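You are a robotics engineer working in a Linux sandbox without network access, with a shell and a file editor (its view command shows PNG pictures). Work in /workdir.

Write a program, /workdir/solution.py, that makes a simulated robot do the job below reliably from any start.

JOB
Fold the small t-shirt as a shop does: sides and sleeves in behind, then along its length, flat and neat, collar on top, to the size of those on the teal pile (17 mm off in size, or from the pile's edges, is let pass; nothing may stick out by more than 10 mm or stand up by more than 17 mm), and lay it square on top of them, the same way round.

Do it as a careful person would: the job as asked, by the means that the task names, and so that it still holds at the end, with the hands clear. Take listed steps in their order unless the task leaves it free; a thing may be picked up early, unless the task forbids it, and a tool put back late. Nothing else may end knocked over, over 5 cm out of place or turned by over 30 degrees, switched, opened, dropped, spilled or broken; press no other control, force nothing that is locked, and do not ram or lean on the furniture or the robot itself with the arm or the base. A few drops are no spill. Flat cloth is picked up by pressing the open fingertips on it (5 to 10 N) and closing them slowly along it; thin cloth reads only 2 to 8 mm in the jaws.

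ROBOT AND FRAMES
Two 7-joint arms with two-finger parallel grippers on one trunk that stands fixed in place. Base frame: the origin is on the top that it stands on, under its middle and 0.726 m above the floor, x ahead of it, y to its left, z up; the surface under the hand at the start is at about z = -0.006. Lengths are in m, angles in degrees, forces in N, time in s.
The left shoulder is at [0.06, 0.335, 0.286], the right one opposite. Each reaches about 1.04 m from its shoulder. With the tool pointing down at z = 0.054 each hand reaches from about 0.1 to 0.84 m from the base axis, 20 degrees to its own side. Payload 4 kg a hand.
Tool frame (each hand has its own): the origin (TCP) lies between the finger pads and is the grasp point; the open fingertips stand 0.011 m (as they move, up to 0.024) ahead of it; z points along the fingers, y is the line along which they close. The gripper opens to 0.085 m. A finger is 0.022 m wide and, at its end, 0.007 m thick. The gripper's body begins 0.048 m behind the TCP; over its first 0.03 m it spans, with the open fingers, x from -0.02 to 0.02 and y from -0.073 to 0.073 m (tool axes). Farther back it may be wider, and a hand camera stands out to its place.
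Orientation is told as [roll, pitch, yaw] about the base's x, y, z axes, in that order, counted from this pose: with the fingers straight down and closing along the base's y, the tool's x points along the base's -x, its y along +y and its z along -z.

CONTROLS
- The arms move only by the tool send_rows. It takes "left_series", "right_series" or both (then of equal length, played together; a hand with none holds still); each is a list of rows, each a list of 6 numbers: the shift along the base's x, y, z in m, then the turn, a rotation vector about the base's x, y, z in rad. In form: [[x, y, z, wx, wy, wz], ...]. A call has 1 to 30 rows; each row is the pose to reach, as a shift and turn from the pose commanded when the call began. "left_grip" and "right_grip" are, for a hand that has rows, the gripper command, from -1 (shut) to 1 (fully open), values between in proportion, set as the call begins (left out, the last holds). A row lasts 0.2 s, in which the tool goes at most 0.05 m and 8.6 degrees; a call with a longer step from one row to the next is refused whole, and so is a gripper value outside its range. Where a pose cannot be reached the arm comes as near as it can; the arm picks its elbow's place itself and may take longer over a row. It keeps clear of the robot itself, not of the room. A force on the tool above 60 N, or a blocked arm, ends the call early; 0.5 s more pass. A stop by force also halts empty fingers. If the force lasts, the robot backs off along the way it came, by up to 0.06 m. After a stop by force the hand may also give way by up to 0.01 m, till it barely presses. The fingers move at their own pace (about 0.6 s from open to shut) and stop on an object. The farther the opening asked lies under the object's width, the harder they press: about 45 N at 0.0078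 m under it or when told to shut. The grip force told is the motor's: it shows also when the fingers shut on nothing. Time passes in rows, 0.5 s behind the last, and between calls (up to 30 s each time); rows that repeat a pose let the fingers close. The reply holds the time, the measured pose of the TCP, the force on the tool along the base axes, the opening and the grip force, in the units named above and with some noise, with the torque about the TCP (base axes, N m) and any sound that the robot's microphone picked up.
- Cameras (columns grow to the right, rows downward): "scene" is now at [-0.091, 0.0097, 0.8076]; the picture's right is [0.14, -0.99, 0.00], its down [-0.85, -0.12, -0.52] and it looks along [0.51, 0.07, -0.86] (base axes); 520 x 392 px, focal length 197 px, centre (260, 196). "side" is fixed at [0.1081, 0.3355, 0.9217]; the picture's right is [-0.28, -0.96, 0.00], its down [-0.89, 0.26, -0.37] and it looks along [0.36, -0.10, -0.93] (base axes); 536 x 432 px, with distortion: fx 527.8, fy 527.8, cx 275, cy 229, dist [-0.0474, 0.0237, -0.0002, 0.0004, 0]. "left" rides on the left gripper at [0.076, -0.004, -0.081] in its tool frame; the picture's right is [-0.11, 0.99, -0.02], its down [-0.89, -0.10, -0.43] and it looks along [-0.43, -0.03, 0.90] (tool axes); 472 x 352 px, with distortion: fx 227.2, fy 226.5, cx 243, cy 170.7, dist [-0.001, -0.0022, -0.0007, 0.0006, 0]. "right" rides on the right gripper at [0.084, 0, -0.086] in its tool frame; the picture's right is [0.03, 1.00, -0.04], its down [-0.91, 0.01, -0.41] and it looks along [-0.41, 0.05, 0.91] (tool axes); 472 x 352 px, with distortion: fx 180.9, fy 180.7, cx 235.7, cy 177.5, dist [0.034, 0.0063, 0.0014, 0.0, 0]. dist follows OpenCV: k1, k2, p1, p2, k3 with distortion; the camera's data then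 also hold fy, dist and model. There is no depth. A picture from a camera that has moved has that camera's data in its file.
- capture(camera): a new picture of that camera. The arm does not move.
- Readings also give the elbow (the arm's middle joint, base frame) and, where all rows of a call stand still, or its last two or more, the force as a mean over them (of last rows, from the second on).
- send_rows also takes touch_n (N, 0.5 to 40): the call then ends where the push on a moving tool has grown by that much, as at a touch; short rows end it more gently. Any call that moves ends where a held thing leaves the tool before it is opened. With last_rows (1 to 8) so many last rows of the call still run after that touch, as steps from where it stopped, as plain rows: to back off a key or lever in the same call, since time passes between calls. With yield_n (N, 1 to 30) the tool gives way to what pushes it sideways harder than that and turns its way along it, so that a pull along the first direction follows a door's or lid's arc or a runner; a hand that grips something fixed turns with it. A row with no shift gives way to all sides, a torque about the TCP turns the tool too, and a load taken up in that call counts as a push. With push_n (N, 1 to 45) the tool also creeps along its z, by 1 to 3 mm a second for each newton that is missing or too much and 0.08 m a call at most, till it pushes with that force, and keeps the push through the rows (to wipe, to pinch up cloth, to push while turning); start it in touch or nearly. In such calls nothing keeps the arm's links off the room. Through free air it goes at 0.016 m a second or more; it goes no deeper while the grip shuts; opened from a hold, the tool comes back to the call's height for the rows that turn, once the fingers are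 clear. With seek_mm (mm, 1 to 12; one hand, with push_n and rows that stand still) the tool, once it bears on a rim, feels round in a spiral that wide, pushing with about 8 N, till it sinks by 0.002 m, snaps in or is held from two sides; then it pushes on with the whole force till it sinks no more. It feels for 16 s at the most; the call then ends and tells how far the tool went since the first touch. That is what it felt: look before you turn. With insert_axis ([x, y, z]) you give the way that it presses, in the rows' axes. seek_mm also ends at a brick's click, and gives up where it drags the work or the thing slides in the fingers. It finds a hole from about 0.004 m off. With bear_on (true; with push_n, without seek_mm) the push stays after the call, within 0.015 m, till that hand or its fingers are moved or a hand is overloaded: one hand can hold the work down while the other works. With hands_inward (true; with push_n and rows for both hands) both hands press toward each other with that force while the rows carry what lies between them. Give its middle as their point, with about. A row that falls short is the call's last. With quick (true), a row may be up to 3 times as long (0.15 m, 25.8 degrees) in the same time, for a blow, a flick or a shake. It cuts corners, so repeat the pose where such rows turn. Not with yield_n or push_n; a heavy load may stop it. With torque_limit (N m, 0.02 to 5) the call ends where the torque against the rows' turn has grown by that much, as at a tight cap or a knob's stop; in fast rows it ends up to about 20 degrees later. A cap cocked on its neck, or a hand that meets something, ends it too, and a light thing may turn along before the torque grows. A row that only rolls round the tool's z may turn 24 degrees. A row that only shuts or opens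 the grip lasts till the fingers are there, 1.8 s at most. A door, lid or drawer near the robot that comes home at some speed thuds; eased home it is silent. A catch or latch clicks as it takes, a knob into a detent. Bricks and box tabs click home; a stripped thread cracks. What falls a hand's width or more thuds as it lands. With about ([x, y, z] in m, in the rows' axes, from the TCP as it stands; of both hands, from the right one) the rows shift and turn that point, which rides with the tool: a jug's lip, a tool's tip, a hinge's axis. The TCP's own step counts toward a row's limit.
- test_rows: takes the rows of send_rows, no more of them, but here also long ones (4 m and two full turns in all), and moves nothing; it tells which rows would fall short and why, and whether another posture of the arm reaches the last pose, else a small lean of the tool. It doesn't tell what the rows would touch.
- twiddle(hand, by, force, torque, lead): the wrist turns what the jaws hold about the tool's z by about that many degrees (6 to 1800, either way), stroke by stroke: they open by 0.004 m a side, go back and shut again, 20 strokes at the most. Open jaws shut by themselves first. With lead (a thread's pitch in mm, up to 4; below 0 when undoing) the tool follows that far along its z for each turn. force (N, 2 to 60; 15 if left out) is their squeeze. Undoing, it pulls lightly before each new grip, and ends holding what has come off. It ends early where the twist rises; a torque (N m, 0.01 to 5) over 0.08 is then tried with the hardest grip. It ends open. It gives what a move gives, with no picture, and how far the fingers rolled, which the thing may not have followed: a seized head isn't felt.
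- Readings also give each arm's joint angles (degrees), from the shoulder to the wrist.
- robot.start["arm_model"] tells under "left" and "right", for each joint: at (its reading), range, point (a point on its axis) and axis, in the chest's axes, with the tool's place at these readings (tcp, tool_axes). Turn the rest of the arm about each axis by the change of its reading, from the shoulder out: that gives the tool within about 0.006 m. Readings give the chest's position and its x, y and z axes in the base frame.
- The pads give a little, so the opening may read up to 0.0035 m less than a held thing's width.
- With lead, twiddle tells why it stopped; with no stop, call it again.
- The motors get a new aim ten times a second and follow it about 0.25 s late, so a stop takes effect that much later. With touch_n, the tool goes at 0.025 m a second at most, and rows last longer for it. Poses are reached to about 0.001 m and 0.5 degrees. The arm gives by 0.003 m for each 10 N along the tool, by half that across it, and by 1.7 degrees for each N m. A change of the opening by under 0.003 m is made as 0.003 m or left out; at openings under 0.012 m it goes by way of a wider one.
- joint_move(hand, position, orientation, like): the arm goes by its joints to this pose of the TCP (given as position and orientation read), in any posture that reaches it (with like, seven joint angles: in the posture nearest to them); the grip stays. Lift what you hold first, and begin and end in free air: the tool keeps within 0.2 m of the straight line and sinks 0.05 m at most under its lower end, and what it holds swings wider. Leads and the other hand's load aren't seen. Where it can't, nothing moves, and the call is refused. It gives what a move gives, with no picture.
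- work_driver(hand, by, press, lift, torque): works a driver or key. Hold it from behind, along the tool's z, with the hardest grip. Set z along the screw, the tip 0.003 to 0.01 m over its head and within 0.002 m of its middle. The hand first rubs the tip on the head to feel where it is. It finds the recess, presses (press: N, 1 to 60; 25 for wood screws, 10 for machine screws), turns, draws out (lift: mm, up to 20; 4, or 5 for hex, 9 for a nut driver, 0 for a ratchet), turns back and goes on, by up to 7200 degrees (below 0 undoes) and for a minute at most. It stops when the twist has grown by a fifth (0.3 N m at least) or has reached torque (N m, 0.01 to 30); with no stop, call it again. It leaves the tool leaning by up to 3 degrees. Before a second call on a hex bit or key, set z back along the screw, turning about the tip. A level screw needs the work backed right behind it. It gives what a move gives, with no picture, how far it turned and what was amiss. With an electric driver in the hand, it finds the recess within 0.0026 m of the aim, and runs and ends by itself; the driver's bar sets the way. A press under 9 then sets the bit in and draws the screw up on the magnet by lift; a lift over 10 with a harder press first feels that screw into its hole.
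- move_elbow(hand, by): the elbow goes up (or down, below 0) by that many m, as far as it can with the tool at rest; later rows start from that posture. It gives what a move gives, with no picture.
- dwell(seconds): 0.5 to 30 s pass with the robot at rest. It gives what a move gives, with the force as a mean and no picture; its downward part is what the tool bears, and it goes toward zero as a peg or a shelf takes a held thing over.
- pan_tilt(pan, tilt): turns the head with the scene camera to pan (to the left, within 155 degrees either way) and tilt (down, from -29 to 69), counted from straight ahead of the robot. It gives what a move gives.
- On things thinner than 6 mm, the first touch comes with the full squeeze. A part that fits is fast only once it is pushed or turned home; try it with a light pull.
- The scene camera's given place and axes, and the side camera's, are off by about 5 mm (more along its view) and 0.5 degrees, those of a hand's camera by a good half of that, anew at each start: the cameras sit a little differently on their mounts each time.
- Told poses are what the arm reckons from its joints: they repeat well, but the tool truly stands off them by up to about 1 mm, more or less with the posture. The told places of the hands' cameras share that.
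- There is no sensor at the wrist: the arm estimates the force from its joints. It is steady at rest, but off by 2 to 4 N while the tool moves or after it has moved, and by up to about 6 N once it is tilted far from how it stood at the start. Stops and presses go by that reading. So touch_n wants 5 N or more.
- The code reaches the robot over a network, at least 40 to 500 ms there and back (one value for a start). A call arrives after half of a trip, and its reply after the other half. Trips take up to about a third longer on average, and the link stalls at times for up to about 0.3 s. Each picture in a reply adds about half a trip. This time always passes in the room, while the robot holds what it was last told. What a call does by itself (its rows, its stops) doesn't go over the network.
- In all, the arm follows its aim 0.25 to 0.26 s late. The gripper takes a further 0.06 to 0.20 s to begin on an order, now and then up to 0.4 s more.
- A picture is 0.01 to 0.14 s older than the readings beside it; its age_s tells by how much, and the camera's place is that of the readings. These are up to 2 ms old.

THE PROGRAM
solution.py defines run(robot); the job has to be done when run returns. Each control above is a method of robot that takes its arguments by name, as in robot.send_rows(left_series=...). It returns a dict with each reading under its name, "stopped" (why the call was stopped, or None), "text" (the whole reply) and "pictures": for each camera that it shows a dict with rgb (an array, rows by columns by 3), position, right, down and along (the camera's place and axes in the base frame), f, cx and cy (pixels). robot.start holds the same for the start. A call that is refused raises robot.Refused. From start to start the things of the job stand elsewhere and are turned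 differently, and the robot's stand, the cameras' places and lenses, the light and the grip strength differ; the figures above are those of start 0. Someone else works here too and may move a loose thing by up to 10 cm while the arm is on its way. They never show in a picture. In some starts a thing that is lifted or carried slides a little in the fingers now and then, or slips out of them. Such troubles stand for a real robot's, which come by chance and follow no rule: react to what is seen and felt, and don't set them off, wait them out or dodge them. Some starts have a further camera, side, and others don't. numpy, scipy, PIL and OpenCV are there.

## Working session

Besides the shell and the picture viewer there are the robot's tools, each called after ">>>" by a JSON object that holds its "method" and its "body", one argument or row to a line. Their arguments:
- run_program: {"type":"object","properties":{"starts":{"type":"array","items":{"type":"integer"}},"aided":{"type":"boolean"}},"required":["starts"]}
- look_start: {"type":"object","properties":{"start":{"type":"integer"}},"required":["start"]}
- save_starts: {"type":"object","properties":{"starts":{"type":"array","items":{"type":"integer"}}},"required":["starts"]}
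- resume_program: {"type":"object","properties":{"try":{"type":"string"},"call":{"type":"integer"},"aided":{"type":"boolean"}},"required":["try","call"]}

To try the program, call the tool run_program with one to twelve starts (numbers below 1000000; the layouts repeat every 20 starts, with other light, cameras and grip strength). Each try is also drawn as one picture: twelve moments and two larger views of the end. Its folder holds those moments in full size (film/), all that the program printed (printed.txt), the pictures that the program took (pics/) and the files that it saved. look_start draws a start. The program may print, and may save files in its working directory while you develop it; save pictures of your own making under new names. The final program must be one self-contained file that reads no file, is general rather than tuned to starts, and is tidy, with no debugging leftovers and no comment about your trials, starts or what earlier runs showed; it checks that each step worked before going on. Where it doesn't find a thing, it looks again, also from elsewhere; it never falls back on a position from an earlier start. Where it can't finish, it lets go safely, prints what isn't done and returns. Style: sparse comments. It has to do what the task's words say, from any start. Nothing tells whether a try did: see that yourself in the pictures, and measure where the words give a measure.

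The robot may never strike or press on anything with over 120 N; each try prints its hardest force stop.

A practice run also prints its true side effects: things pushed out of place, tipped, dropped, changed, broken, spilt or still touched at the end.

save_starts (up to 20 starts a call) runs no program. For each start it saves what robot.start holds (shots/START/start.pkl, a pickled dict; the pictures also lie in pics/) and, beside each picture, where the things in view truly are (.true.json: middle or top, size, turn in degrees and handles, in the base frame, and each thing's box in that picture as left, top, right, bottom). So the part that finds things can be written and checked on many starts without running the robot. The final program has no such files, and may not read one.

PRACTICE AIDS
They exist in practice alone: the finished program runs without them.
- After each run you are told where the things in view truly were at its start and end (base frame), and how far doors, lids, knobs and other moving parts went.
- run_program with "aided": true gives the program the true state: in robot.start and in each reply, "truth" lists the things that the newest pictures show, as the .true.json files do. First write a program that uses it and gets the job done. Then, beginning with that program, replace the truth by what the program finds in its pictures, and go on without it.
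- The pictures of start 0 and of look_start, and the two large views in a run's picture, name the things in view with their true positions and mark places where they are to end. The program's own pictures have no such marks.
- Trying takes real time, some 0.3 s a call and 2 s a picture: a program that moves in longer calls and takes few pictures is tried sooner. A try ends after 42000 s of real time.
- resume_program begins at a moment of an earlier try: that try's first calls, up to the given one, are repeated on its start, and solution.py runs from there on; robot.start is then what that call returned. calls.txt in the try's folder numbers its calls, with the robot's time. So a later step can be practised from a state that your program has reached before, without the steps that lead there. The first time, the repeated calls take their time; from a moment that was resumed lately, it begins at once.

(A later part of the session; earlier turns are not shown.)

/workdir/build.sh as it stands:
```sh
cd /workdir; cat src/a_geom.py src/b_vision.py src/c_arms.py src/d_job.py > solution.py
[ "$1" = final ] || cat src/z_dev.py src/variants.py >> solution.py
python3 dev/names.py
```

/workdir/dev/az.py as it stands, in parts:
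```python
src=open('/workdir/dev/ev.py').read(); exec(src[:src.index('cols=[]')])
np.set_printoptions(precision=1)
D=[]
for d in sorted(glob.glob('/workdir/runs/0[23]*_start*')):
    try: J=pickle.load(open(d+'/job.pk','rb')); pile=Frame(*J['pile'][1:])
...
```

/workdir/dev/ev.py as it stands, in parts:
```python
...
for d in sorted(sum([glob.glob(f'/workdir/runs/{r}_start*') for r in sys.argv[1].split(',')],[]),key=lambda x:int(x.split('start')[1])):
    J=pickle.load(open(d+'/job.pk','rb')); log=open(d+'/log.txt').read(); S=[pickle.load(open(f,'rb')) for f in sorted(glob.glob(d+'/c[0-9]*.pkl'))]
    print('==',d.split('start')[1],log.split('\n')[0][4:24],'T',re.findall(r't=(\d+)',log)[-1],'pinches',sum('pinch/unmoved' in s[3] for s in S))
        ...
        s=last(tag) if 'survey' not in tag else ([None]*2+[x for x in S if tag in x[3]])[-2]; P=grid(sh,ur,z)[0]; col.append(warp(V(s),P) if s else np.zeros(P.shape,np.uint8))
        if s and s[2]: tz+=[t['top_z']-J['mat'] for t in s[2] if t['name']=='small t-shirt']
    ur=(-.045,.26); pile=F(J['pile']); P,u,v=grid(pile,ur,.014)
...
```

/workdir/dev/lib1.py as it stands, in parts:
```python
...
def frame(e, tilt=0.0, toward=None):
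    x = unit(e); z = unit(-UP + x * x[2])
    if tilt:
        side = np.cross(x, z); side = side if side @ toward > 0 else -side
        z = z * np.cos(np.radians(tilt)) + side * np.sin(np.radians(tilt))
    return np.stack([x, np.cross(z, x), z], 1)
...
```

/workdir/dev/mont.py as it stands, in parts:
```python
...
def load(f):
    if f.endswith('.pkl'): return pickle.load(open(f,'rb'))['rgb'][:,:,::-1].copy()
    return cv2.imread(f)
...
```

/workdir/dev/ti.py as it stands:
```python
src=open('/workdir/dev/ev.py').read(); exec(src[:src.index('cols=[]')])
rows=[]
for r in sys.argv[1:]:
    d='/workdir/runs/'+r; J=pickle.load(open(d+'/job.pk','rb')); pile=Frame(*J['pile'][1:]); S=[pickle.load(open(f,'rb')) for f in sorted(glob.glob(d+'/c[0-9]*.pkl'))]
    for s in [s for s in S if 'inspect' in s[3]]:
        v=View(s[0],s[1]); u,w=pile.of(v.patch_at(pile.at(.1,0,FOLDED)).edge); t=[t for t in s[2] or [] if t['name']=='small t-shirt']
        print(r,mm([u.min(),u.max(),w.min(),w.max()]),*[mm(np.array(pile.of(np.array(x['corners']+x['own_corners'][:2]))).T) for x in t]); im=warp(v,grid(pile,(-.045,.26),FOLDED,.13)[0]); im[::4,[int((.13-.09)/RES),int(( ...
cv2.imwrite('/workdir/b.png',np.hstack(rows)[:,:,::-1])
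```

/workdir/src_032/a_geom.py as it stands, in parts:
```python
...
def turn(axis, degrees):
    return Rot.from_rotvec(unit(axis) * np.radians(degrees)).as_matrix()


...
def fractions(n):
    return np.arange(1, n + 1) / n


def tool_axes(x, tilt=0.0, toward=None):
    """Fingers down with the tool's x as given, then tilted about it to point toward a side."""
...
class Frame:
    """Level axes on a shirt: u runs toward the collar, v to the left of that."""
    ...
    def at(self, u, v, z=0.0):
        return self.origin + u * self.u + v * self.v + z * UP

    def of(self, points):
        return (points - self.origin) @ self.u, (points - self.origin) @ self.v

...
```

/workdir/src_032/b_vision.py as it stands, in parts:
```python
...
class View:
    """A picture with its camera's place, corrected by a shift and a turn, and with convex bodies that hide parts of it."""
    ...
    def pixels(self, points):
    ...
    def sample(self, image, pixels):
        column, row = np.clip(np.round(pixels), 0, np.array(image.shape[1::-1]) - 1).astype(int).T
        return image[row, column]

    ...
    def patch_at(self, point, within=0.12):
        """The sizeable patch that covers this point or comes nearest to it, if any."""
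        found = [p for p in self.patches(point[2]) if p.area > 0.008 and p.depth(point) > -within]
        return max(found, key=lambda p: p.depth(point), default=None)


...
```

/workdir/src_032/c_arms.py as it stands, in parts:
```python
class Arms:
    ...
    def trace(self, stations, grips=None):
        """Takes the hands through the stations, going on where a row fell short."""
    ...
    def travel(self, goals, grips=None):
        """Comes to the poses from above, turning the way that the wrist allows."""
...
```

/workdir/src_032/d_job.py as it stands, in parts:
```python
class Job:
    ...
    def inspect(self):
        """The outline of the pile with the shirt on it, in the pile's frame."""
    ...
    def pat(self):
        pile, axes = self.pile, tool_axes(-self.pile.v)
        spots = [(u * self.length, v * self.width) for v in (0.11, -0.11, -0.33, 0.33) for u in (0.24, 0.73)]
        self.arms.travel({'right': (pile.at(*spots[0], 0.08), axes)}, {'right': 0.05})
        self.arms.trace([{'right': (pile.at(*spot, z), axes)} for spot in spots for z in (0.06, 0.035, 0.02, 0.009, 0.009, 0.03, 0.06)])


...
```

```bash
cd /workdir && python3 dev/ti.py 033_start53 034_start54; grep -h "nudge" runs/03[34]_*/log.txt | cut -c1-140; grep -h SNAP runs/03[34]_*/log.txt
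```

```text
033_start53 [-9, 224, -107, 91] [[6, 73], [5, -85], [197, -103], [212, 76], [206, 35], [201, -58]]
033_start53 [-7, 226, -101, 93] [[5, 73], [8, -83], [201, -95], [210, 83], [206, 40], [203, -56]]
033_start53 [-7, 224, -102, 92] [[3, 73], [4, -84], [201, -97], [209, 83], [206, 39], [203, -57]]
034_start54 [-6, 224, -106, 89] [[203, 79], [16, 79], [3, -82], [204, -101], [203, 10], [201, -42]]
034_start54 [-5, 228, -96, 94] [[209, 84], [12, 82], [8, -81], [210, -87], [206, 18], [198, -34]]
034_start54 [-3, 225, -96, 93] [[201, 90], [8, 82], [5, -81], [208, -88], [203, 16], [198, -35]]
[3] t=189.5 exp/nudge/travel/trace r p=[0.3779, -0.3866, 0.139] o=[-0.1, 0.2, 78.7] F=[-1.2, 0.0, -0.3] w=0.0347 g=0.1 q=[-9, 17, 1, 123, 0,
[4] t=191.2 exp/nudge/trace r p=[0.3782, -0.3873, 0.0695] o=[-0.1, -0.3, 78.3] F=[-1.5, -1.6, 1.2] w=0.0347 g=0.0 q=[-10, 26, 1, 128, -2, 26
[5] t=193.0 exp/nudge/trace r p=[0.3812, -0.3718, 0.0687] o=[-0.3, 0.2, 78.8] F=[-0.8, -1.8, -0.6] w=0.0347 g=0.0 q=[-6, 26, 2, 128, -2, 25,
[6] t=194.3 exp/nudge/trace r p=[0.3811, -0.3715, 0.1296] o=[0.3, -0.1, 78.8] F=[0.0, -1.5, -1.0] w=0.0347 g=0.1 q=[-5, 18, 3, 124, -2, 39, 
[3] t=222.7 exp/nudge/travel/trace r p=[0.5635, -0.2432, 0.1302] o=[-0.2, -0.2, 101.1] F=[-0.1, 0.3, 2.2] w=0.0356 g=0.1 q=[-1, 38, -17, 88,
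[4] t=224.7 exp/nudge/trace r p=[0.564, -0.2448, 0.0636] o=[0.2, -0.1, 101.5] F=[1.2, -0.8, 1.2] w=0.0356 g=0.0 q=[0, 44, -15, 91, 14, 47, -
[5] t=226.6 exp/nudge/trace r p=[0.5605, -0.2279, 0.0644] o=[-0.3, 0.5, 101.5] F=[1.8, -2.1, 1.3] w=0.0356 g=0.2 q=[3, 44, -14, 92, 14, 46, 
[6] t=228.0 exp/nudge/trace r p=[0.5605, -0.2283, 0.1194] o=[0.2, -0.4, 101.2] F=[1.0, -1.2, -0.9] w=0.0356 g=0.0 q=[1, 40, -17, 88, 13, 54,
[2] SNAP right exp/inspect/look_down/look [0.307, -0.42, 0.052] 0.074
[8] SNAP right exp/inspect/look_down/look [0.308, -0.417, 0.051] 0.075
[14] SNAP right exp/inspect/look_down/look [0.307, -0.417, 0.048] 0.067
[16] SNAP right look_down/look [0.307, -0.417, 0.048] 0.067
[18] SNAP right look_down/look [0.307, -0.417, 0.048] 0.067
[2] SNAP right exp/inspect/look_down/look [0.51, -0.301, 0.047] 0.068
[8] SNAP right exp/inspect/look_down/look [0.511, -0.296, 0.045] 0.066
[14] SNAP right exp/inspect/look_down/look [0.509, -0.297, 0.041] 0.06
[16] SNAP right look_down/look [0.509, -0.297, 0.041] 0.06
[18] SNAP right look_down/look [0.509, -0.297, 0.041] 0.06
```

View /workdir/b.png

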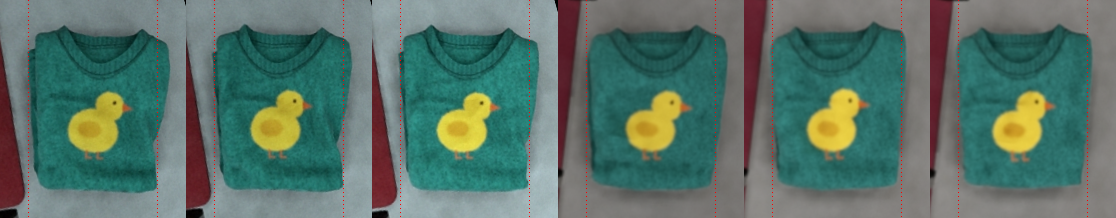

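```bash
cd /workdir && cat > dev/co.py <<'E'
src=open('/workdir/dev/ev.py').read(); exec(src[:src.index('cols=[]')])
np.set_printoptions(precision=1)
def mirror_line(view, frame, near, far, z, half):
    u, v = (a.reshape(-1, 1) for a in np.meshgrid(np.arange(near, far, 0.001), np.arange(0, half, 0.001)))
    grey = view.rgb.sum(2); lines = np.minimum(grey - cv2.GaussianBlur(grey, (0, 0), 3), 0)
    def likeness(line):
        return np.corrcoef([view.sample(lines, view.pixels(frame.at(u, line + side * v, z))) for side in (1, -1)])[0, 1]
    return max((likeness(c), c) for c in np.arange(-0.035, 0.035, 0.001))
D=[]
for d in sorted(glob.glob('/workdir/runs/0[23]*_start*')):
    try: J=pickle.load(open(d+'/job.pk','rb')); pile=Frame(*J['pile'][1:])
    except Exception: continue
    for f in sorted(glob.glob(d+'/c[0-9]*.pkl'))[-7:]:
        s=pickle.load(open(f,'rb'))
        if 'inspect' not in s[3] or not s[2]: continue
        t=[t for t in s[2] if t['name']=='small t-shirt'][0]; C=np.array(pile.of(np.array(t['corners']))).T
        D.append((d[14:],J,pile,View(s[0],s[1]),(pile.of(np.array(t['neck']))[1], C[C[:,0]>.1,1].mean())))
print(len(D))
for near,far,half in ((.66,.95,.055),(.66,.9,.055),(.6,.9,.05),(.66,1.0,.06)):
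    E=np.array([[*mirror_line(V,pile,near*J['length'],far*J['length'],.02,half),*t] for n,J,pile,V,t in D])
    e=(E[:,1:2]-E[:,2:])*1e3; print(near,far,half,'bias',e.mean(0),'sd',e.std(0),'score',np.percentile(E[:,0],[0,5,50])*100)
    for k in np.flatnonzero(abs(e).max(1)>7): print('   ',D[k][0],E[k]*[100,1e3,1e3,1e3])
E
python3 dev/co.py; grep -n tidy runs/029_start85/log.txt | cut -c1-90 | head
```

```text
138
0.66 0.95 0.055 bias [0.2 3.3] sd [8.8 5.6] score [15.7 41.2 66.3]
    020_start22 [61.4 -6.  -6.2  2.5]
    020_start22 [69.1 -3.  -4.   4.4]
    020_start36 [70.1 17.  15.4  0.4]
    020_start36 [66.  18.  15.8  1.5]
    020_start38 [55.5 16.  10.6  6.8]
    020_start38 [56.1 17.  13.6  8.3]
    020_start45 [67.3 28.  24.2 14.7]
    020_start45 [71.4 23.  22.4 15.4]
    020_start48 [66.8  7.   6.1 -3.9]
    020_start48 [63.3  8.   7.3 -2.9]
    021_start45 [31.9 -4.  51.1 13.2]
    021_start45 [21.4  3.  49.4 11.2]
    021_start45 [15.7  3.  48.4 10.2]
    021_start47 [45.  12.   5.9  0.4]
    021_start47 [42.6 11.   6.3  0.2]
    021_start55 [ 71.4  -7.   -9.6 -21.2]
    021_start55 [ 66.1  -9.  -10.  -23.5]
    021_start59 [66.2  8.   3.5 -5.6]
    021_start59 [68.2 10.   6.3 -3. ]
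    022_start20 [59.1  3.  -2.4 -6.4]
    022_start20 [68.1  1.  -2.9 -7.2]
    022_start31 [62.   6.   2.6 -1.1]
    022_start31 [62.2  7.   3.6 -0.6]
    022_start34 [74.3  9.   5.1  1. ]
    022_start34 [71.9 10.   7.   2.2]
    022_start43 [35.7  2.  31.4  2.2]
    022_start43 [42.5  2.  29.9  2.4]
    022_start43 [42.9  2.  29.9  2.4]
    022_start45 [56.4 18.  16.1  9.9]
    022_start45 [58.5 14.  13.3  3.7]
    022_start65 [66.5 29.  24.3 19.6]
    022_start65 [66.8 22.  20.4 14.5]
    022_start65 [69.8 24.  22.5 12.8]
    025_start20 [50.8 22.  19.5 12.1]
    025_start20 [58.7 20.  17.6  9.1]
    025_start84 [47.  11.   7.6 -0.7]
    025_start84 [49.7 13.   9.7  5.6]
    026_start43 [ 67.  -24.  -27.4 -16.8]
    026_start45 [ 61.6 -15.  -12.4  -6.6]
    026_start56 [60.1  9.   5.4  1. ]
    026_start56 [65.8  9.   5.8  1.8]
    026_start66 [73.   4.   0.1 -3.3]
    026_start66 [74.7  7.   2.1 -1.9]
    026_start66 [76.8  7.   3.1 -0.9]
    027_start43 [55.2  1.  -2.9 -7.4]
    028_start65 [74.3 18.  15.2  9.9]
    030_start85 [72.5 11.   6.8  2.5]
    034_start54 [61.6  7.   1.6 -1.7]
0.66 0.9 0.055 bias [-0.6  2.5] sd [13.  10.7] score [10.2 18.8 67.4]
    020_start22 [60.2 -6.  -6.2  2.5]
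    020_start22 [63.1 -3.  -4.   4.4]
    020_start36 [76.3 17.  15.4  0.4]
    020_start36 [74.7 18.  15.8  1.5]
    020_start38 [73.  15.  10.6  6.8]
    020_start38 [68.8 17.  13.6  8.3]
    020_start45 [71.1 29.  24.2 14.7]
    020_start45 [72.5 23.  22.4 15.4]
    020_start48 [63.3  7.   6.1 -3.9]
    020_start48 [57.7  7.   7.3 -2.9]
    021_start45 [ 20.6 -23.   51.1  13.2]
    021_start45 [14.4 -6.  49.4 11.2]
    021_start45 [ 12.2 -29.   48.4  10.2]
    021_start47 [66.1 12.   5.9  0.4]
    021_start47 [55.5 11.   6.3  0.2]
    021_start55 [ 65.7  -7.   -9.6 -21.2]
    021_start55 [ 64.3  -9.  -10.  -23.5]
    021_start59 [65.3  8.   3.5 -5.6]
    021_start59 [68.7 10.   6.3 -3. ]
    022_start20 [54.4  3.  -2.4 -6.4]
    022_start20 [67.2  0.  -2.9 -7.2]
    022_start31 [56.3  6.   2.6 -1.1]
    022_start31 [57.5  7.   3.6 -0.6]
    022_start34 [73.   9.   5.1  1. ]
    022_start34 [71.7 10.   7.   2.2]
    022_start43 [19.  32.  31.4  2.2]
    022_start43 [17.3 29.  29.9  2.4]
    022_start43 [15.  28.  29.9  2.4]
    022_start45 [62.9 18.  16.1  9.9]
    022_start45 [64.5 14.  13.3  3.7]
    022_start65 [74.8 29.  24.3 19.6]
    022_start65 [70.7 22.  20.4 14.5]
    022_start65 [70.9 24.  22.5 12.8]
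    025_start20 [50.6 22.  19.5 12.1]
    025_start20 [61.  20.  17.6  9.1]
    025_start45 [ 16.8 -25.   33.6  27.5]
    025_start45 [13.5  2.  32.7 25.8]
    025_start45 [ 10.2 -25.   33.8  25.3]
    025_start84 [54.6 12.   7.6 -0.7]
    025_start84 [51.5 13.   9.7  5.6]
    026_start43 [ 68.5 -24.  -27.4 -16.8]
    026_start45 [ 58.8 -15.  -12.4  -6.6]
    026_start56 [67.3  9.   5.4  1. ]
    026_start56 [67.9  9.   5.8  1.8]
    026_start66 [74.7  4.   0.1 -3.3]
    026_start66 [74.9  7.   2.1 -1.9]
    026_start66 [78.6  7.   3.1 -0.9]
    027_start43 [54.2  1.  -2.9 -7.4]
    028_start65 [76.7 18.  15.2  9.9]
    030_start85 [73.6 11.   6.8  2.5]
    033_start53 [44.9  0.  -7.5 -5.7]
    034_start54 [67.2  7.   1.6 -1.7]
0.6 0.9 0.05 bias [-0.7  2.4] sd [13.  10.1] score [14.8 27.4 51.2]
    020_start22 [45.9 -6.  -6.2  2.5]
    020_start22 [52.5 -3.  -4.   4.4]
    020_start36 [70.4 16.  15.4  0.4]
    020_start36 [72.7 17.  15.8  1.5]
    020_start38 [57.8 15.  10.6  6.8]
    020_start38 [58.  17.  13.6  8.3]
    020_start45 [52.5 28.  24.2 14.7]
    020_start45 [49.8 23.  22.4 15.4]
    020_start48 [51.3  7.   6.1 -3.9]
    020_start48 [51.7  7.   7.3 -2.9]
    021_start45 [ 28.9 -31.   51.1  13.2]
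    021_start45 [ 25.2 -32.   49.4  11.2]
    021_start45 [ 25.8 -32.   48.4  10.2]
    021_start47 [45.6 12.   5.9  0.4]
    021_start47 [44.1 11.   6.3  0.2]
    021_start55 [ 41.5  -6.   -9.6 -21.2]
    021_start55 [ 46.5  -9.  -10.  -23.5]
    021_start59 [46.4  8.   3.5 -5.6]
    021_start59 [51.3 10.   6.3 -3. ]
    022_start20 [41.7  3.  -2.4 -6.4]
    022_start20 [49.2  1.  -2.9 -7.2]
    022_start31 [42.5  6.   2.6 -1.1]
    022_start31 [44.3  7.   3.6 -0.6]
    022_start34 [59.9  9.   5.1  1. ]
    022_start34 [65.  10.   7.   2.2]
    022_start43 [15.3 31.  31.4  2.2]
    022_start43 [18.1 27.  29.9  2.4]
    022_start43 [14.8 28.  29.9  2.4]
    022_start45 [37.9 18.  16.1  9.9]
    022_start45 [38.  14.  13.3  3.7]
    022_start65 [65.5 29.  24.3 19.6]
    022_start65 [62.2 22.  20.4 14.5]
    022_start65 [63.4 24.  22.5 12.8]
    025_start20 [39.6 22.  19.5 12.1]
    025_start20 [47.9 20.  17.6  9.1]
    025_start45 [29.1  9.  33.6 27.5]
    025_start45 [23.5  7.  32.7 25.8]
    025_start45 [21.7  8.  33.8 25.3]
    025_start84 [45.6 12.   7.6 -0.7]
    025_start84 [45.3 13.   9.7  5.6]
    026_start43 [ 58.  -25.  -27.4 -16.8]
    026_start45 [ 47.1 -24.  -12.4  -6.6]
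    026_start45 [ 48.1 -20.  -12.9  -7. ]
    026_start56 [49.   9.   5.4  1. ]
    026_start56 [53.4  9.   5.8  1.8]
    026_start66 [60.3  4.   0.1 -3.3]
    026_start66 [60.6  7.   2.1 -1.9]
    026_start66 [64.4  7.   3.1 -0.9]
    027_start43 [46.3  0.  -2.9 -7.4]
    028_start65 [57.7 18.  15.2  9.9]
    029_start60 [ 44.4 -11.    3.    7.2]
    029_start63 [ 41.9 -11.    2.6   0.7]
    030_start85 [53.7 11.   6.8  2.5]
    033_start53 [39.   0.  -7.5 -5.7]
    034_start54 [46.7  8.   1.6 -1.7]
0.66 1.0 0.06 bias [-0.4  2.7] sd [10.5  7.3] score [24.2 34.9 60.6]
    020_start22 [66.8 -7.  -6.2  2.5]
    020_start22 [64.4 -3.  -4.   4.4]
    020_start36 [43.  17.  15.4  0.4]
    020_start36 [39.5 18.  15.8  1.5]
    020_start38 [42.  16.  10.6  6.8]
    020_start38 [37.4 17.  13.6  8.3]
    020_start41 [70.2  1.  -0.4  8.1]
    020_start45 [49.3 28.  24.2 14.7]
    020_start45 [49.8 24.  22.4 15.4]
    020_start48 [51.1  7.   6.1 -3.9]
    020_start48 [52.3  8.   7.3 -2.9]
    021_start42 [43.4 20.   5.6  5.7]
    021_start45 [50.2 -3.  51.1 13.2]
    021_start45 [38.7 -3.  49.4 11.2]
    021_start45 [39.6 -4.  48.4 10.2]
    021_start47 [35.1 12.   5.9  0.4]
    021_start47 [33.8 11.   6.3  0.2]
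    021_start55 [ 76.2  -7.   -9.6 -21.2]
    021_start55 [ 68.3  -9.  -10.  -23.5]
    021_start59 [67.5  8.   3.5 -5.6]
    021_start59 [62.9 11.   6.3 -3. ]
    022_start20 [69.8  3.  -2.4 -6.4]
    022_start20 [75.8  1.  -2.9 -7.2]
    022_start31 [67.2  6.   2.6 -1.1]
    022_start31 [67.9  7.   3.6 -0.6]
    022_start34 [75.1  9.   5.1  1. ]
    022_start43 [33.9  2.  31.4  2.2]
    022_start43 [37.9  2.  29.9  2.4]
    022_start43 [38.7  2.  29.9  2.4]
    022_start45 [39.  18.  16.1  9.9]
    022_start45 [37.6 15.  13.3  3.7]
    022_start65 [49.1 29.  24.3 19.6]
    022_start65 [38.  23.  20.4 14.5]
    022_start65 [35.7 24.  22.5 12.8]
    025_start20 [40.8 22.  19.5 12.1]
    025_start20 [39.2 20.  17.6  9.1]
    025_start45 [27.4 15.  33.6 27.5]
    025_start45 [24.2 -5.  32.7 25.8]
    025_start45 [25.7 -4.  33.8 25.3]
    025_start48 [63.4 11.   7.6  3.4]
    025_start84 [30.2 11.   7.6 -0.7]
    026_start43 [ 44.6 -25.  -27.4 -16.8]
    026_start45 [ 67.4 -15.  -12.4  -6.6]
    026_start56 [50.   8.   5.4  1. ]
    026_start56 [55.6  9.   5.8  1.8]
    026_start66 [64.1  5.   0.1 -3.3]
    026_start66 [75.6  7.   2.1 -1.9]
    026_start66 [73.3  7.   3.1 -0.9]
    027_start43 [67.5  1.  -2.9 -7.4]
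    028_start65 [41.3 18.  15.2  9.9]
    030_start85 [61.8 11.   6.8  2.5]
    030_start85 [66.2 10.   6.9  2.5]
    034_start54 [66.8  7.   1.6 -1.7]
134:[89] t=192.9 tidy/travel/trace l p=[0.4202, 0.2206, 0.2651] o=[0.1, 0.1, 120.1] F=[-2.
135:[90] t=196.2 tidy/inspect/look_down/look/travel/trace r p=[0.3951, -0.3815, 0.2408] o=
136:[91] SNAP right tidy/inspect/look_down/look [0.388, -0.447, 0.047] 0.067
137:[92] t=200.0 tidy/spread_elbows/settle l p=[0.4202, 0.2204, 0.2656] o=[0.1, -0.2, 120.
138:[93] t=203.6 tidy/tuck/travel/trace r p=[0.2632, -0.3819, 0.1131] o=[-0.3, -3.6, 175.3
139:[94] t=206.7 tidy/tuck/trace r p=[0.2633, -0.3823, 0.1133] o=[-0.4, -3.3, 175.5] F=[-0
140:[95] t=208.6 tidy/pat/travel/trace r p=[0.3665, -0.4896, 0.132] o=[-0.3, -0.1, 175.4] 
141:[96] t=215.3 tidy/pat/trace r p=[0.4144, -0.3842, 0.0731] o=[0.3, 0.2, 175.4] F=[0.8, 
142:[97] t=222.0 tidy/pat/trace r p=[0.3271, -0.486, 0.0624] o=[-0.1, 0.0, 175.4] F=[1.8, 
143:[98] t=224.8 tidy/pat/trace r p=[0.3359, -0.3787, 0.1134] o=[-0.1, 0.1, 175.4] F=[1.1,
```

```bash
cd /workdir && python3 - <<'E'
import re
s=open('dev/co.py').read()
s=s[:s.index('print(len(D))')].replace("glob.glob('/workdir/runs/0[23]*_start*')","glob.glob('/workdir/runs/029_start*')+glob.glob('/workdir/runs/03*_start*')")
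s+='''
seen=set(); E=[]
for n,J,pile,V,t in D:
    sc,c=mirror_line(V,pile,.66*J['length'],.95*J['length'],.02,.055); u,v=pile.of(V.patch_at(pile.at(.1,0,.02)).edge); m=u>.7*J['length']; e=np.array([sc/10,c,(v[m].max()+v[m].min())/2,*t])*1e3; E.append(e)
    if n not in seen: print(n,e.round(),end='; '); seen.add(n)
E=np.array(E); print()
for w in (0,.3,.5,.7,1): x=w*E[:,1]+(1-w)*E[:,2]; p=np.polyfit(x,E[:,4],1); print(w,p,np.std(np.polyval(p,x)-E[:,4]).round(1))
'''
open('dev/co.py','w').write(s)
E
python3 dev/co.py
```

```text
029_start50 [56. -4. -4. -3. -3.]; 029_start57 [63. -4. -4. -2. -2.]; 029_start60 [71.  6.  6.  3.  7.]; 029_start63 [75.  2.  0.  3.  1.]; 029_start75 [67. 10.  5.  6.  7.]; 029_start76 [ 59.  -9.  -5.  -9. -10.]; 029_start81 [71.  9.  4.  4.  4.]; 029_start85 [75.  2.  9. -1. -1.]; 030_start85 [73. 11.  5.  7.  2.]; 031_start57 [74.  1. -1.  2.  1.]; 032_start25 [54. -9. -3. -9. -9.]; 032_start49 [76.  4. -0.  2.  2.]; 032_start52 [66. -3. -5. -5. -6.]; 032_start53 [ 47. -14.  -8. -16. -14.]; 032_start54 [ 78.  -8.  -8.  -9. -11.]; 032_start62 [55.  4. -0.  3.  3.]; 032_start79 [73.  5. -1.  0.  1.]; 032_start96 [63.  1. -3. -0. -1.]; 033_start53 [ 50. -14.  -8. -16. -14.]; 034_start54 [ 77.  -8.  -9.  -9. -11.]; 
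0 [ 1.  -1.2] 3.6
0.3 [ 1.1 -1.4] 2.6
0.5 [ 1.  -1.6] 2.1
0.7 [ 1.  -1.9] 2.0
1 [ 0.9 -2.2] 2.1
```

```bash
cd /workdir && cat > src/variants.py <<'E'
def tuck2(job, side, z0, z1, deep, back):
    u, v = job.inspect(); out = side * v > job.width / 2 + 0.011; stretch, outmost = u[out], (side * v).max()
    if len(stretch) < 5: return
    pile, axes = job.pile, tool_axes(-job.pile.v)
    outside, inside = side * (outmost + 0.025), side * (job.width / 2 + 0.011 - deep)
    n = int(np.ptp(stretch) / 0.05) + 1
    strokes = (outside, 0.06), (outside, 0.02), *np.linspace((outside, z0), (inside, z1), 6), (inside, z1), (inside + side * 0.01, z1 + back), (outside, 0.03), (outside, 0.06)
    places = [pile.at(u, v, z) for u in stretch.min() + np.ptp(stretch) * (fractions(n) - 0.5 / n) for v, z in strokes]
    job.arms.travel({'right': (places[0], axes)}, {'right': 0.018})
    job.arms.trace([{'right': (place, axes)} for place in places])
def exp(job, *a):
    job.pile_as_seen = job.pile
    tuck2(job, *a); job.inspect(); job.pat(); job.inspect()
VARIANTS = {85: {'FROM': '029_start85', 'DO': 'exp(job, 1, -0.008, 0.0, 0.003, 0.006)'}}
E
sh build.sh
```

```text
undefined set() unused {'__getattr__', 'exp', 'sys'}
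```

>>> {"method": "resume_program", "body": {
  "try": "029_start85",
  "call": 92,
  "aided": true
}}

```text
start 85: the program ran to its end; ended at 242 s after 17 calls; force stops 0; side effects: none; picture: runs/035_start85/film.png
truly, at the start (base frame, m): small t-shirt middle [0.424, 0.062, 0.004], its own corners (two of the hem, then the upper outer ends) [[0.203, -0.119, 0.003], [0.183, 0.214, 0.004], [0.523, 0.321, 0.004], [0.554, -0.183, 0.004]], the middle of its top edge [0.626, 0.074, 0.003], 100% lying open; easter banner middle [0.461, 0.403, 0.07], turned -87.0 degrees; dark red mat middle [0.42, 0.036, -0.001], turned -94.0 degrees; banner block middle [0.46, 0.431, 0.009], turned -87.0 degrees; folded t-shirt middle [0.391, -0.432, 0.027]; folded t-shirt middle [0.397, -0.427, 0.007]; plaster lamb middle [0.292, 0.433, 0.037], turned 169.0 degrees
truly, at the end (base frame, m): small t-shirt middle [0.388, -0.448, 0.043], its own corners (two of the hem, then the upper outer ends) [[0.329, -0.354, 0.04], [0.425, -0.355, 0.044], [0.339, -0.399, 0.042], [0.45, -0.411, 0.05]], the middle of its top edge [0.4, -0.331, 0.039], 28% lying open; folded t-shirt middle [0.39, -0.436, 0.023]; folded t-shirt middle [0.397, -0.428, 0.006]; easter banner middle [0.461, 0.403, 0.07], turned -87.0 degrees; dark red mat middle [0.42, 0.036, -0.001], turned -94.0 degrees; banner block middle [0.46, 0.431, 0.009], turned -87.0 degrees; plaster lamb middle [0.292, 0.433, 0.037], turned 169.0 degrees; checked napkin middle [0.615, 0.5, 0.009], its own corners [[0.526, 0.623, -0.002], [0.517, 0.407, -0.002], [0.699, 0.366, -0.002], [0.704, 0.601, -0.002]], 48% lying open
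```

```bash
cd /workdir && python3 dev/ti.py 029_start85 035_start85
```

```text
029_start85 [-10, 222, -94, 113] [[202, 90], [6, 77], [4, -81], [204, -91], [181, 69], [189, -27]]
029_start85 [-12, 223, -95, 109] [[202, 89], [4, 78], [-1, -80], [204, -93], [183, 69], [191, -28]]
029_start85 [-13, 223, -94, 107] [[202, 90], [2, 78], [-1, -80], [204, -92], [184, 70], [191, -28]]
035_start85 [-10, 222, -94, 113] [[202, 90], [6, 77], [4, -81], [204, -91], [181, 69], [189, -27]]
035_start85 [-10, 223, -95, 107] [[201, 90], [6, 77], [3, -81], [204, -92], [183, 67], [190, -28]]
035_start85 [-12, 223, -95, 109] [[204, -92], [201, 90], [4, 78], [-1, -80], [184, 68], [191, -28]]
```

View /workdir/b.png

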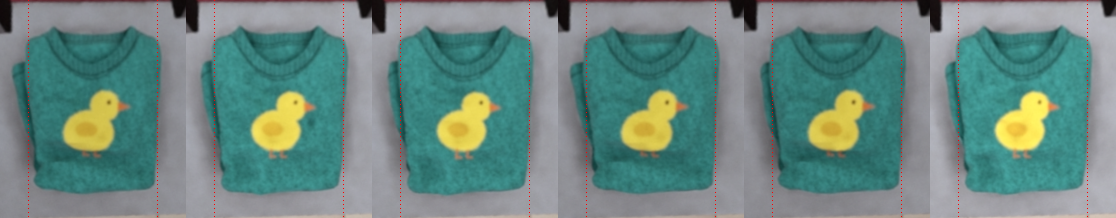

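```bash
cd /workdir && cat > src/variants.py <<'E'
def tuck2(job, side, tilt, z1, deep, flat):
    u, v = job.inspect(); out = side * v > job.width / 2 + 0.011; stretch, outmost = u[out], (side * v).max()
    if len(stretch) < 5: return
    pile, edge = job.pile, job.width / 2
    axes = tool_axes(pile.u, tilt, -side * pile.v) if flat else turn(pile.u, -side * tilt) @ tool_axes(-pile.v)
    lead = 0.007 if flat else 0.011
    dv, dz = lead * np.cos(np.radians(tilt)), 0
    at = np.percentile(stretch, 55)
    strokes = (outmost + 0.015, 0.06), (outmost + 0.015, 0.02), *np.linspace((outmost + 0.015, -0.008), (edge + 0.002, z1), 4), *np.linspace((edge, z1), (edge - deep, z1), 4), (edge - deep, z1), (edge, z1 + 0.006), (outmost + 0.015, 0.02), (outmost + 0.015, 0.06)
    places = [pile.at(at, side * (v + dv), z + dz) for v, z in strokes]
    job.arms.travel({'right': (places[0], axes)}, {'right': 0.003 if flat else 0.018})
    job.arms.trace([{'right': (place, axes)} for place in places])
def exp(job, *a):
    job.pile_as_seen = job.pile
    tuck2(job, *a); job.inspect(); job.pat(); job.inspect()
VARIANTS = {85: {'FROM': '029_start85', 'DO': 'exp(job, 1, 30, 0.001, 0.02, False)'}}
E
sh build.sh
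```

```text
undefined set() unused {'exp', '__getattr__', 'sys'}
```

>>> {"method": "resume_program", "body": {
  "try": "029_start85",
  "call": 92,
  "aided": true
}}

```text
start 85: the program ran to its end; ended at 241 s after 17 calls; force stops 0; side effects: none; picture: runs/036_start85/film.png
truly, at the start (base frame, m): small t-shirt middle [0.424, 0.062, 0.004], its own corners (two of the hem, then the upper outer ends) [[0.203, -0.119, 0.003], [0.183, 0.214, 0.004], [0.523, 0.321, 0.004], [0.554, -0.183, 0.004]], the middle of its top edge [0.626, 0.074, 0.003], 100% lying open; easter banner middle [0.461, 0.403, 0.07], turned -87.0 degrees; dark red mat middle [0.42, 0.036, -0.001], turned -94.0 degrees; banner block middle [0.46, 0.431, 0.009], turned -87.0 degrees; folded t-shirt middle [0.391, -0.432, 0.027]; folded t-shirt middle [0.397, -0.427, 0.007]; plaster lamb middle [0.292, 0.433, 0.037], turned 169.0 degrees
truly, at the end (base frame, m): small t-shirt middle [0.388, -0.448, 0.042], its own corners (two of the hem, then the upper outer ends) [[0.333, -0.353, 0.039], [0.428, -0.356, 0.044], [0.341, -0.398, 0.042], [0.452, -0.412, 0.05]], the middle of its top edge [0.403, -0.332, 0.039], 28% lying open; folded t-shirt middle [0.391, -0.435, 0.023]; folded t-shirt middle [0.397, -0.427, 0.006]; easter banner middle [0.461, 0.403, 0.07], turned -87.0 degrees; dark red mat middle [0.42, 0.036, -0.001], turned -94.0 degrees; banner block middle [0.46, 0.431, 0.009], turned -87.0 degrees; plaster lamb middle [0.292, 0.433, 0.037], turned 169.0 degrees; checked napkin middle [0.615, 0.5, 0.009], its own corners [[0.526, 0.623, -0.002], [0.517, 0.407, -0.002], [0.699, 0.366, -0.002], [0.704, 0.601, -0.002]], 48% lying open
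```

```bash
cd /workdir && sed -i 's/exp(job, 1, 30, 0.001, 0.02, False)/exp(job, 1, 45, 0.003, 0.02, True)/' src/variants.py && sh build.sh
```

```text
undefined set() unused {'sys', 'exp', '__getattr__'}
```

>>> {"method": "resume_program", "body": {
  "try": "029_start85",
  "call": 92,
  "aided": true
}}

```text
start 85: the program ran to its end; ended at 220 s after 10 calls; force stops 0; side effects: none; picture: runs/037_start85/film.png
truly, at the start (base frame, m): small t-shirt middle [0.424, 0.062, 0.004], its own corners (two of the hem, then the upper outer ends) [[0.203, -0.119, 0.003], [0.183, 0.214, 0.004], [0.523, 0.321, 0.004], [0.554, -0.183, 0.004]], the middle of its top edge [0.626, 0.074, 0.003], 100% lying open; easter banner middle [0.461, 0.403, 0.07], turned -87.0 degrees; dark red mat middle [0.42, 0.036, -0.001], turned -94.0 degrees; banner block middle [0.46, 0.431, 0.009], turned -87.0 degrees; folded t-shirt middle [0.391, -0.432, 0.027]; folded t-shirt middle [0.397, -0.427, 0.007]; plaster lamb middle [0.292, 0.433, 0.037], turned 169.0 degrees
truly, at the end (base frame, m): small t-shirt middle [0.388, -0.447, 0.047], its own corners (two of the hem, then the upper outer ends) [[0.328, -0.357, 0.041], [0.424, -0.356, 0.05], [0.341, -0.4, 0.046], [0.45, -0.41, 0.057]], the middle of its top edge [0.4, -0.334, 0.04], 28% lying open; folded t-shirt middle [0.39, -0.436, 0.024]; folded t-shirt middle [0.397, -0.428, 0.006]; easter banner middle [0.461, 0.403, 0.07], turned -87.0 degrees; dark red mat middle [0.42, 0.036, -0.001], turned -94.0 degrees; banner block middle [0.46, 0.431, 0.009], turned -87.0 degrees; plaster lamb middle [0.292, 0.433, 0.037], turned 169.0 degrees; checked napkin middle [0.615, 0.5, 0.009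], its own corners [[0.526, 0.623, -0.002], [0.517, 0.407, -0.002], [0.699, 0.366, -0.002], [0.704, 0.601, -0.002]], 48% lying open
INSPECT a move was stopped: stopped in row 3 (right hand): the arm was blocked; the commanded pose is now the measured one
```

```bash
cd /workdir && python3 dev/ti.py 036_start85 037_start85
```

```text
036_start85 [-10, 222, -94, 113] [[202, 90], [6, 77], [4, -81], [204, -91], [181, 69], [189, -27]]
036_start85 [-8, 224, -97, 99] [[205, 86], [8, 78], [2, -81], [203, -94], [184, 64], [190, -30]]
036_start85 [-11, 223, -97, 99] [[203, 87], [3, 79], [-2, -80], [202, -95], [185, 64], [190, -31]]
037_start85 [-10, 222, -94, 113] [[202, 90], [6, 77], [4, -81], [204, -91], [181, 69], [189, -27]]
```

View /workdir/b.png

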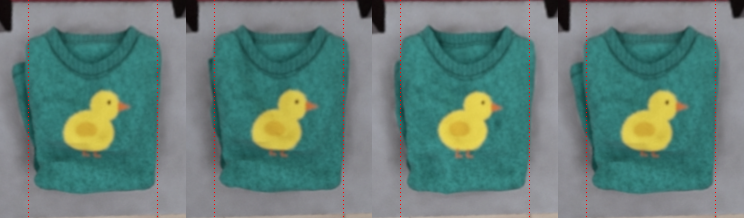

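```bash
cd /workdir && grep -h "tuck2/" runs/03[67]_*/log.txt | grep -v SNAP | cut -c1-230; python3 - <<'E'
import pickle,glob,numpy as np
seen={}
for d in sorted(glob.glob('runs/0[23]*_start*')):
    try: J=pickle.load(open(d+'/job.pk','rb')); o,u=J['pile'][1:]
    except Exception: continue
    seen[int(d.split('start')[1])%20]=(d[5:],np.round((o+.11*u)[:2],2).tolist(),round(np.degrees(np.arctan2(u[1],u[0]))))
print([seen[k] for k in sorted(seen)])
E
```

```text
[1] t=202.3 exp/tuck2/inspect/look_down/look/travel/trace r p=[0.3951, -0.3806, 0.2404] o=[0.0, 14.9, 89.7] F=[1.8, -2.1, -1.3] w=0.0852 g=0.0 q=[-8, 10, -14, 111, 20, 62, -106] 
[3] t=206.4 exp/tuck2/travel/trace r p=[0.2582, -0.3948, 0.1121] o=[-13.6, 1.0, 179.0] F=[-0.4, 1.6, 0.3] w=0.0176 g=0.0 q=[-24, 13, 14, 141, -25, 36, 58] 
[4] t=210.1 exp/tuck2/trace r p=[0.2576, -0.3945, 0.1126] o=[-13.5, 1.2, 179.2] F=[-0.2, 0.1, -0.2] w=0.0176 g=0.1 q=[-33, 13, 3, 141, -22, 35, 55] 
[1] t=202.4 exp/tuck2/inspect/look_down/look/travel/trace r p=[0.3951, -0.3806, 0.2404] o=[0.0, 14.9, 89.7] F=[1.7, -2.2, -1.4] w=0.0852 g=0.0 q=[-8, 10, -14, 111, 20, 62, -106] 
NOTE 3 exp/tuck2/travel/trace ["right hand out of reach, approached as far as the arm can: row 29 (row 29: the arm would meet the robot's body; short by 0.016 m and 6.0 degrees)"]
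[3] t=212.9 exp/tuck2/travel/trace r p=[0.2527, -0.4022, 0.1196] o=[39.2, 27.9, -69.1] F=[-0.5, 0.0, 2.3] w=0.0028 g=0.0 q=[77, -123, 33, 144, 53, 102, 57] 
[4] t=213.9 exp/tuck2/travel/trace r p=[0.2515, -0.4035, 0.1036] o=[44.8, 30.0, -64.3] F=[-2.3, -0.1, 2.2] w=0.0028 g=0.1 q=[64, -126, 50, 141, 57, 95, 74] 
NOTE 5 exp/tuck2/trace ['the right upper arm leant on something, up to 17 N', 'stops so far: 1', 'stopped in row 3 (right hand): the arm was blocked; the commanded pose is now the measured one']
[5] t=215.3 exp/tuck2/trace r p=[0.2499, -0.4036, 0.0945] o=[48.7, 28.3, -64.6] F=[-1.1, -0.4, 1.7] w=0.0028 g=0.0 q=[55, -126, 59, 143, 59, 89, 82] stopped in row 3 (right hand):
[('029_start60', [0.4, -0.35], 14), ('029_start81', [0.28, -0.42], -4), ('032_start62', [0.46, -0.34], -29), ('029_start63', [0.48, -0.46], 30), ('025_start84', [0.4, -0.41], -7), ('037_start85', [0.39, -0.43], 85), ('026_start66', [0.32, -0.52], -3), ('025_start47', [0.41, -0.48], 27), ('025_start48', [0.49, -0.42], -15), ('032_start49', [0.43, -0.49], -25), ('029_start50', [0.48, -0.55], -26), ('026_start31', [0.43, -0.34], -1), ('032_start52', [0.48, -0.44], -11), ('033_start53', [0.32, -0.41], -11), ('034_start54', [0.52, -0.29], 11), ('029_start75', [0.51, -0.4], 61), ('032_start96', [0.5, -0.45], -62), ('031_start57', [0.39, -0.48], -59), ('026_start58', [0.28, -0.47], 4), ('032_start79', [0.31, -0.42], 20)]
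```

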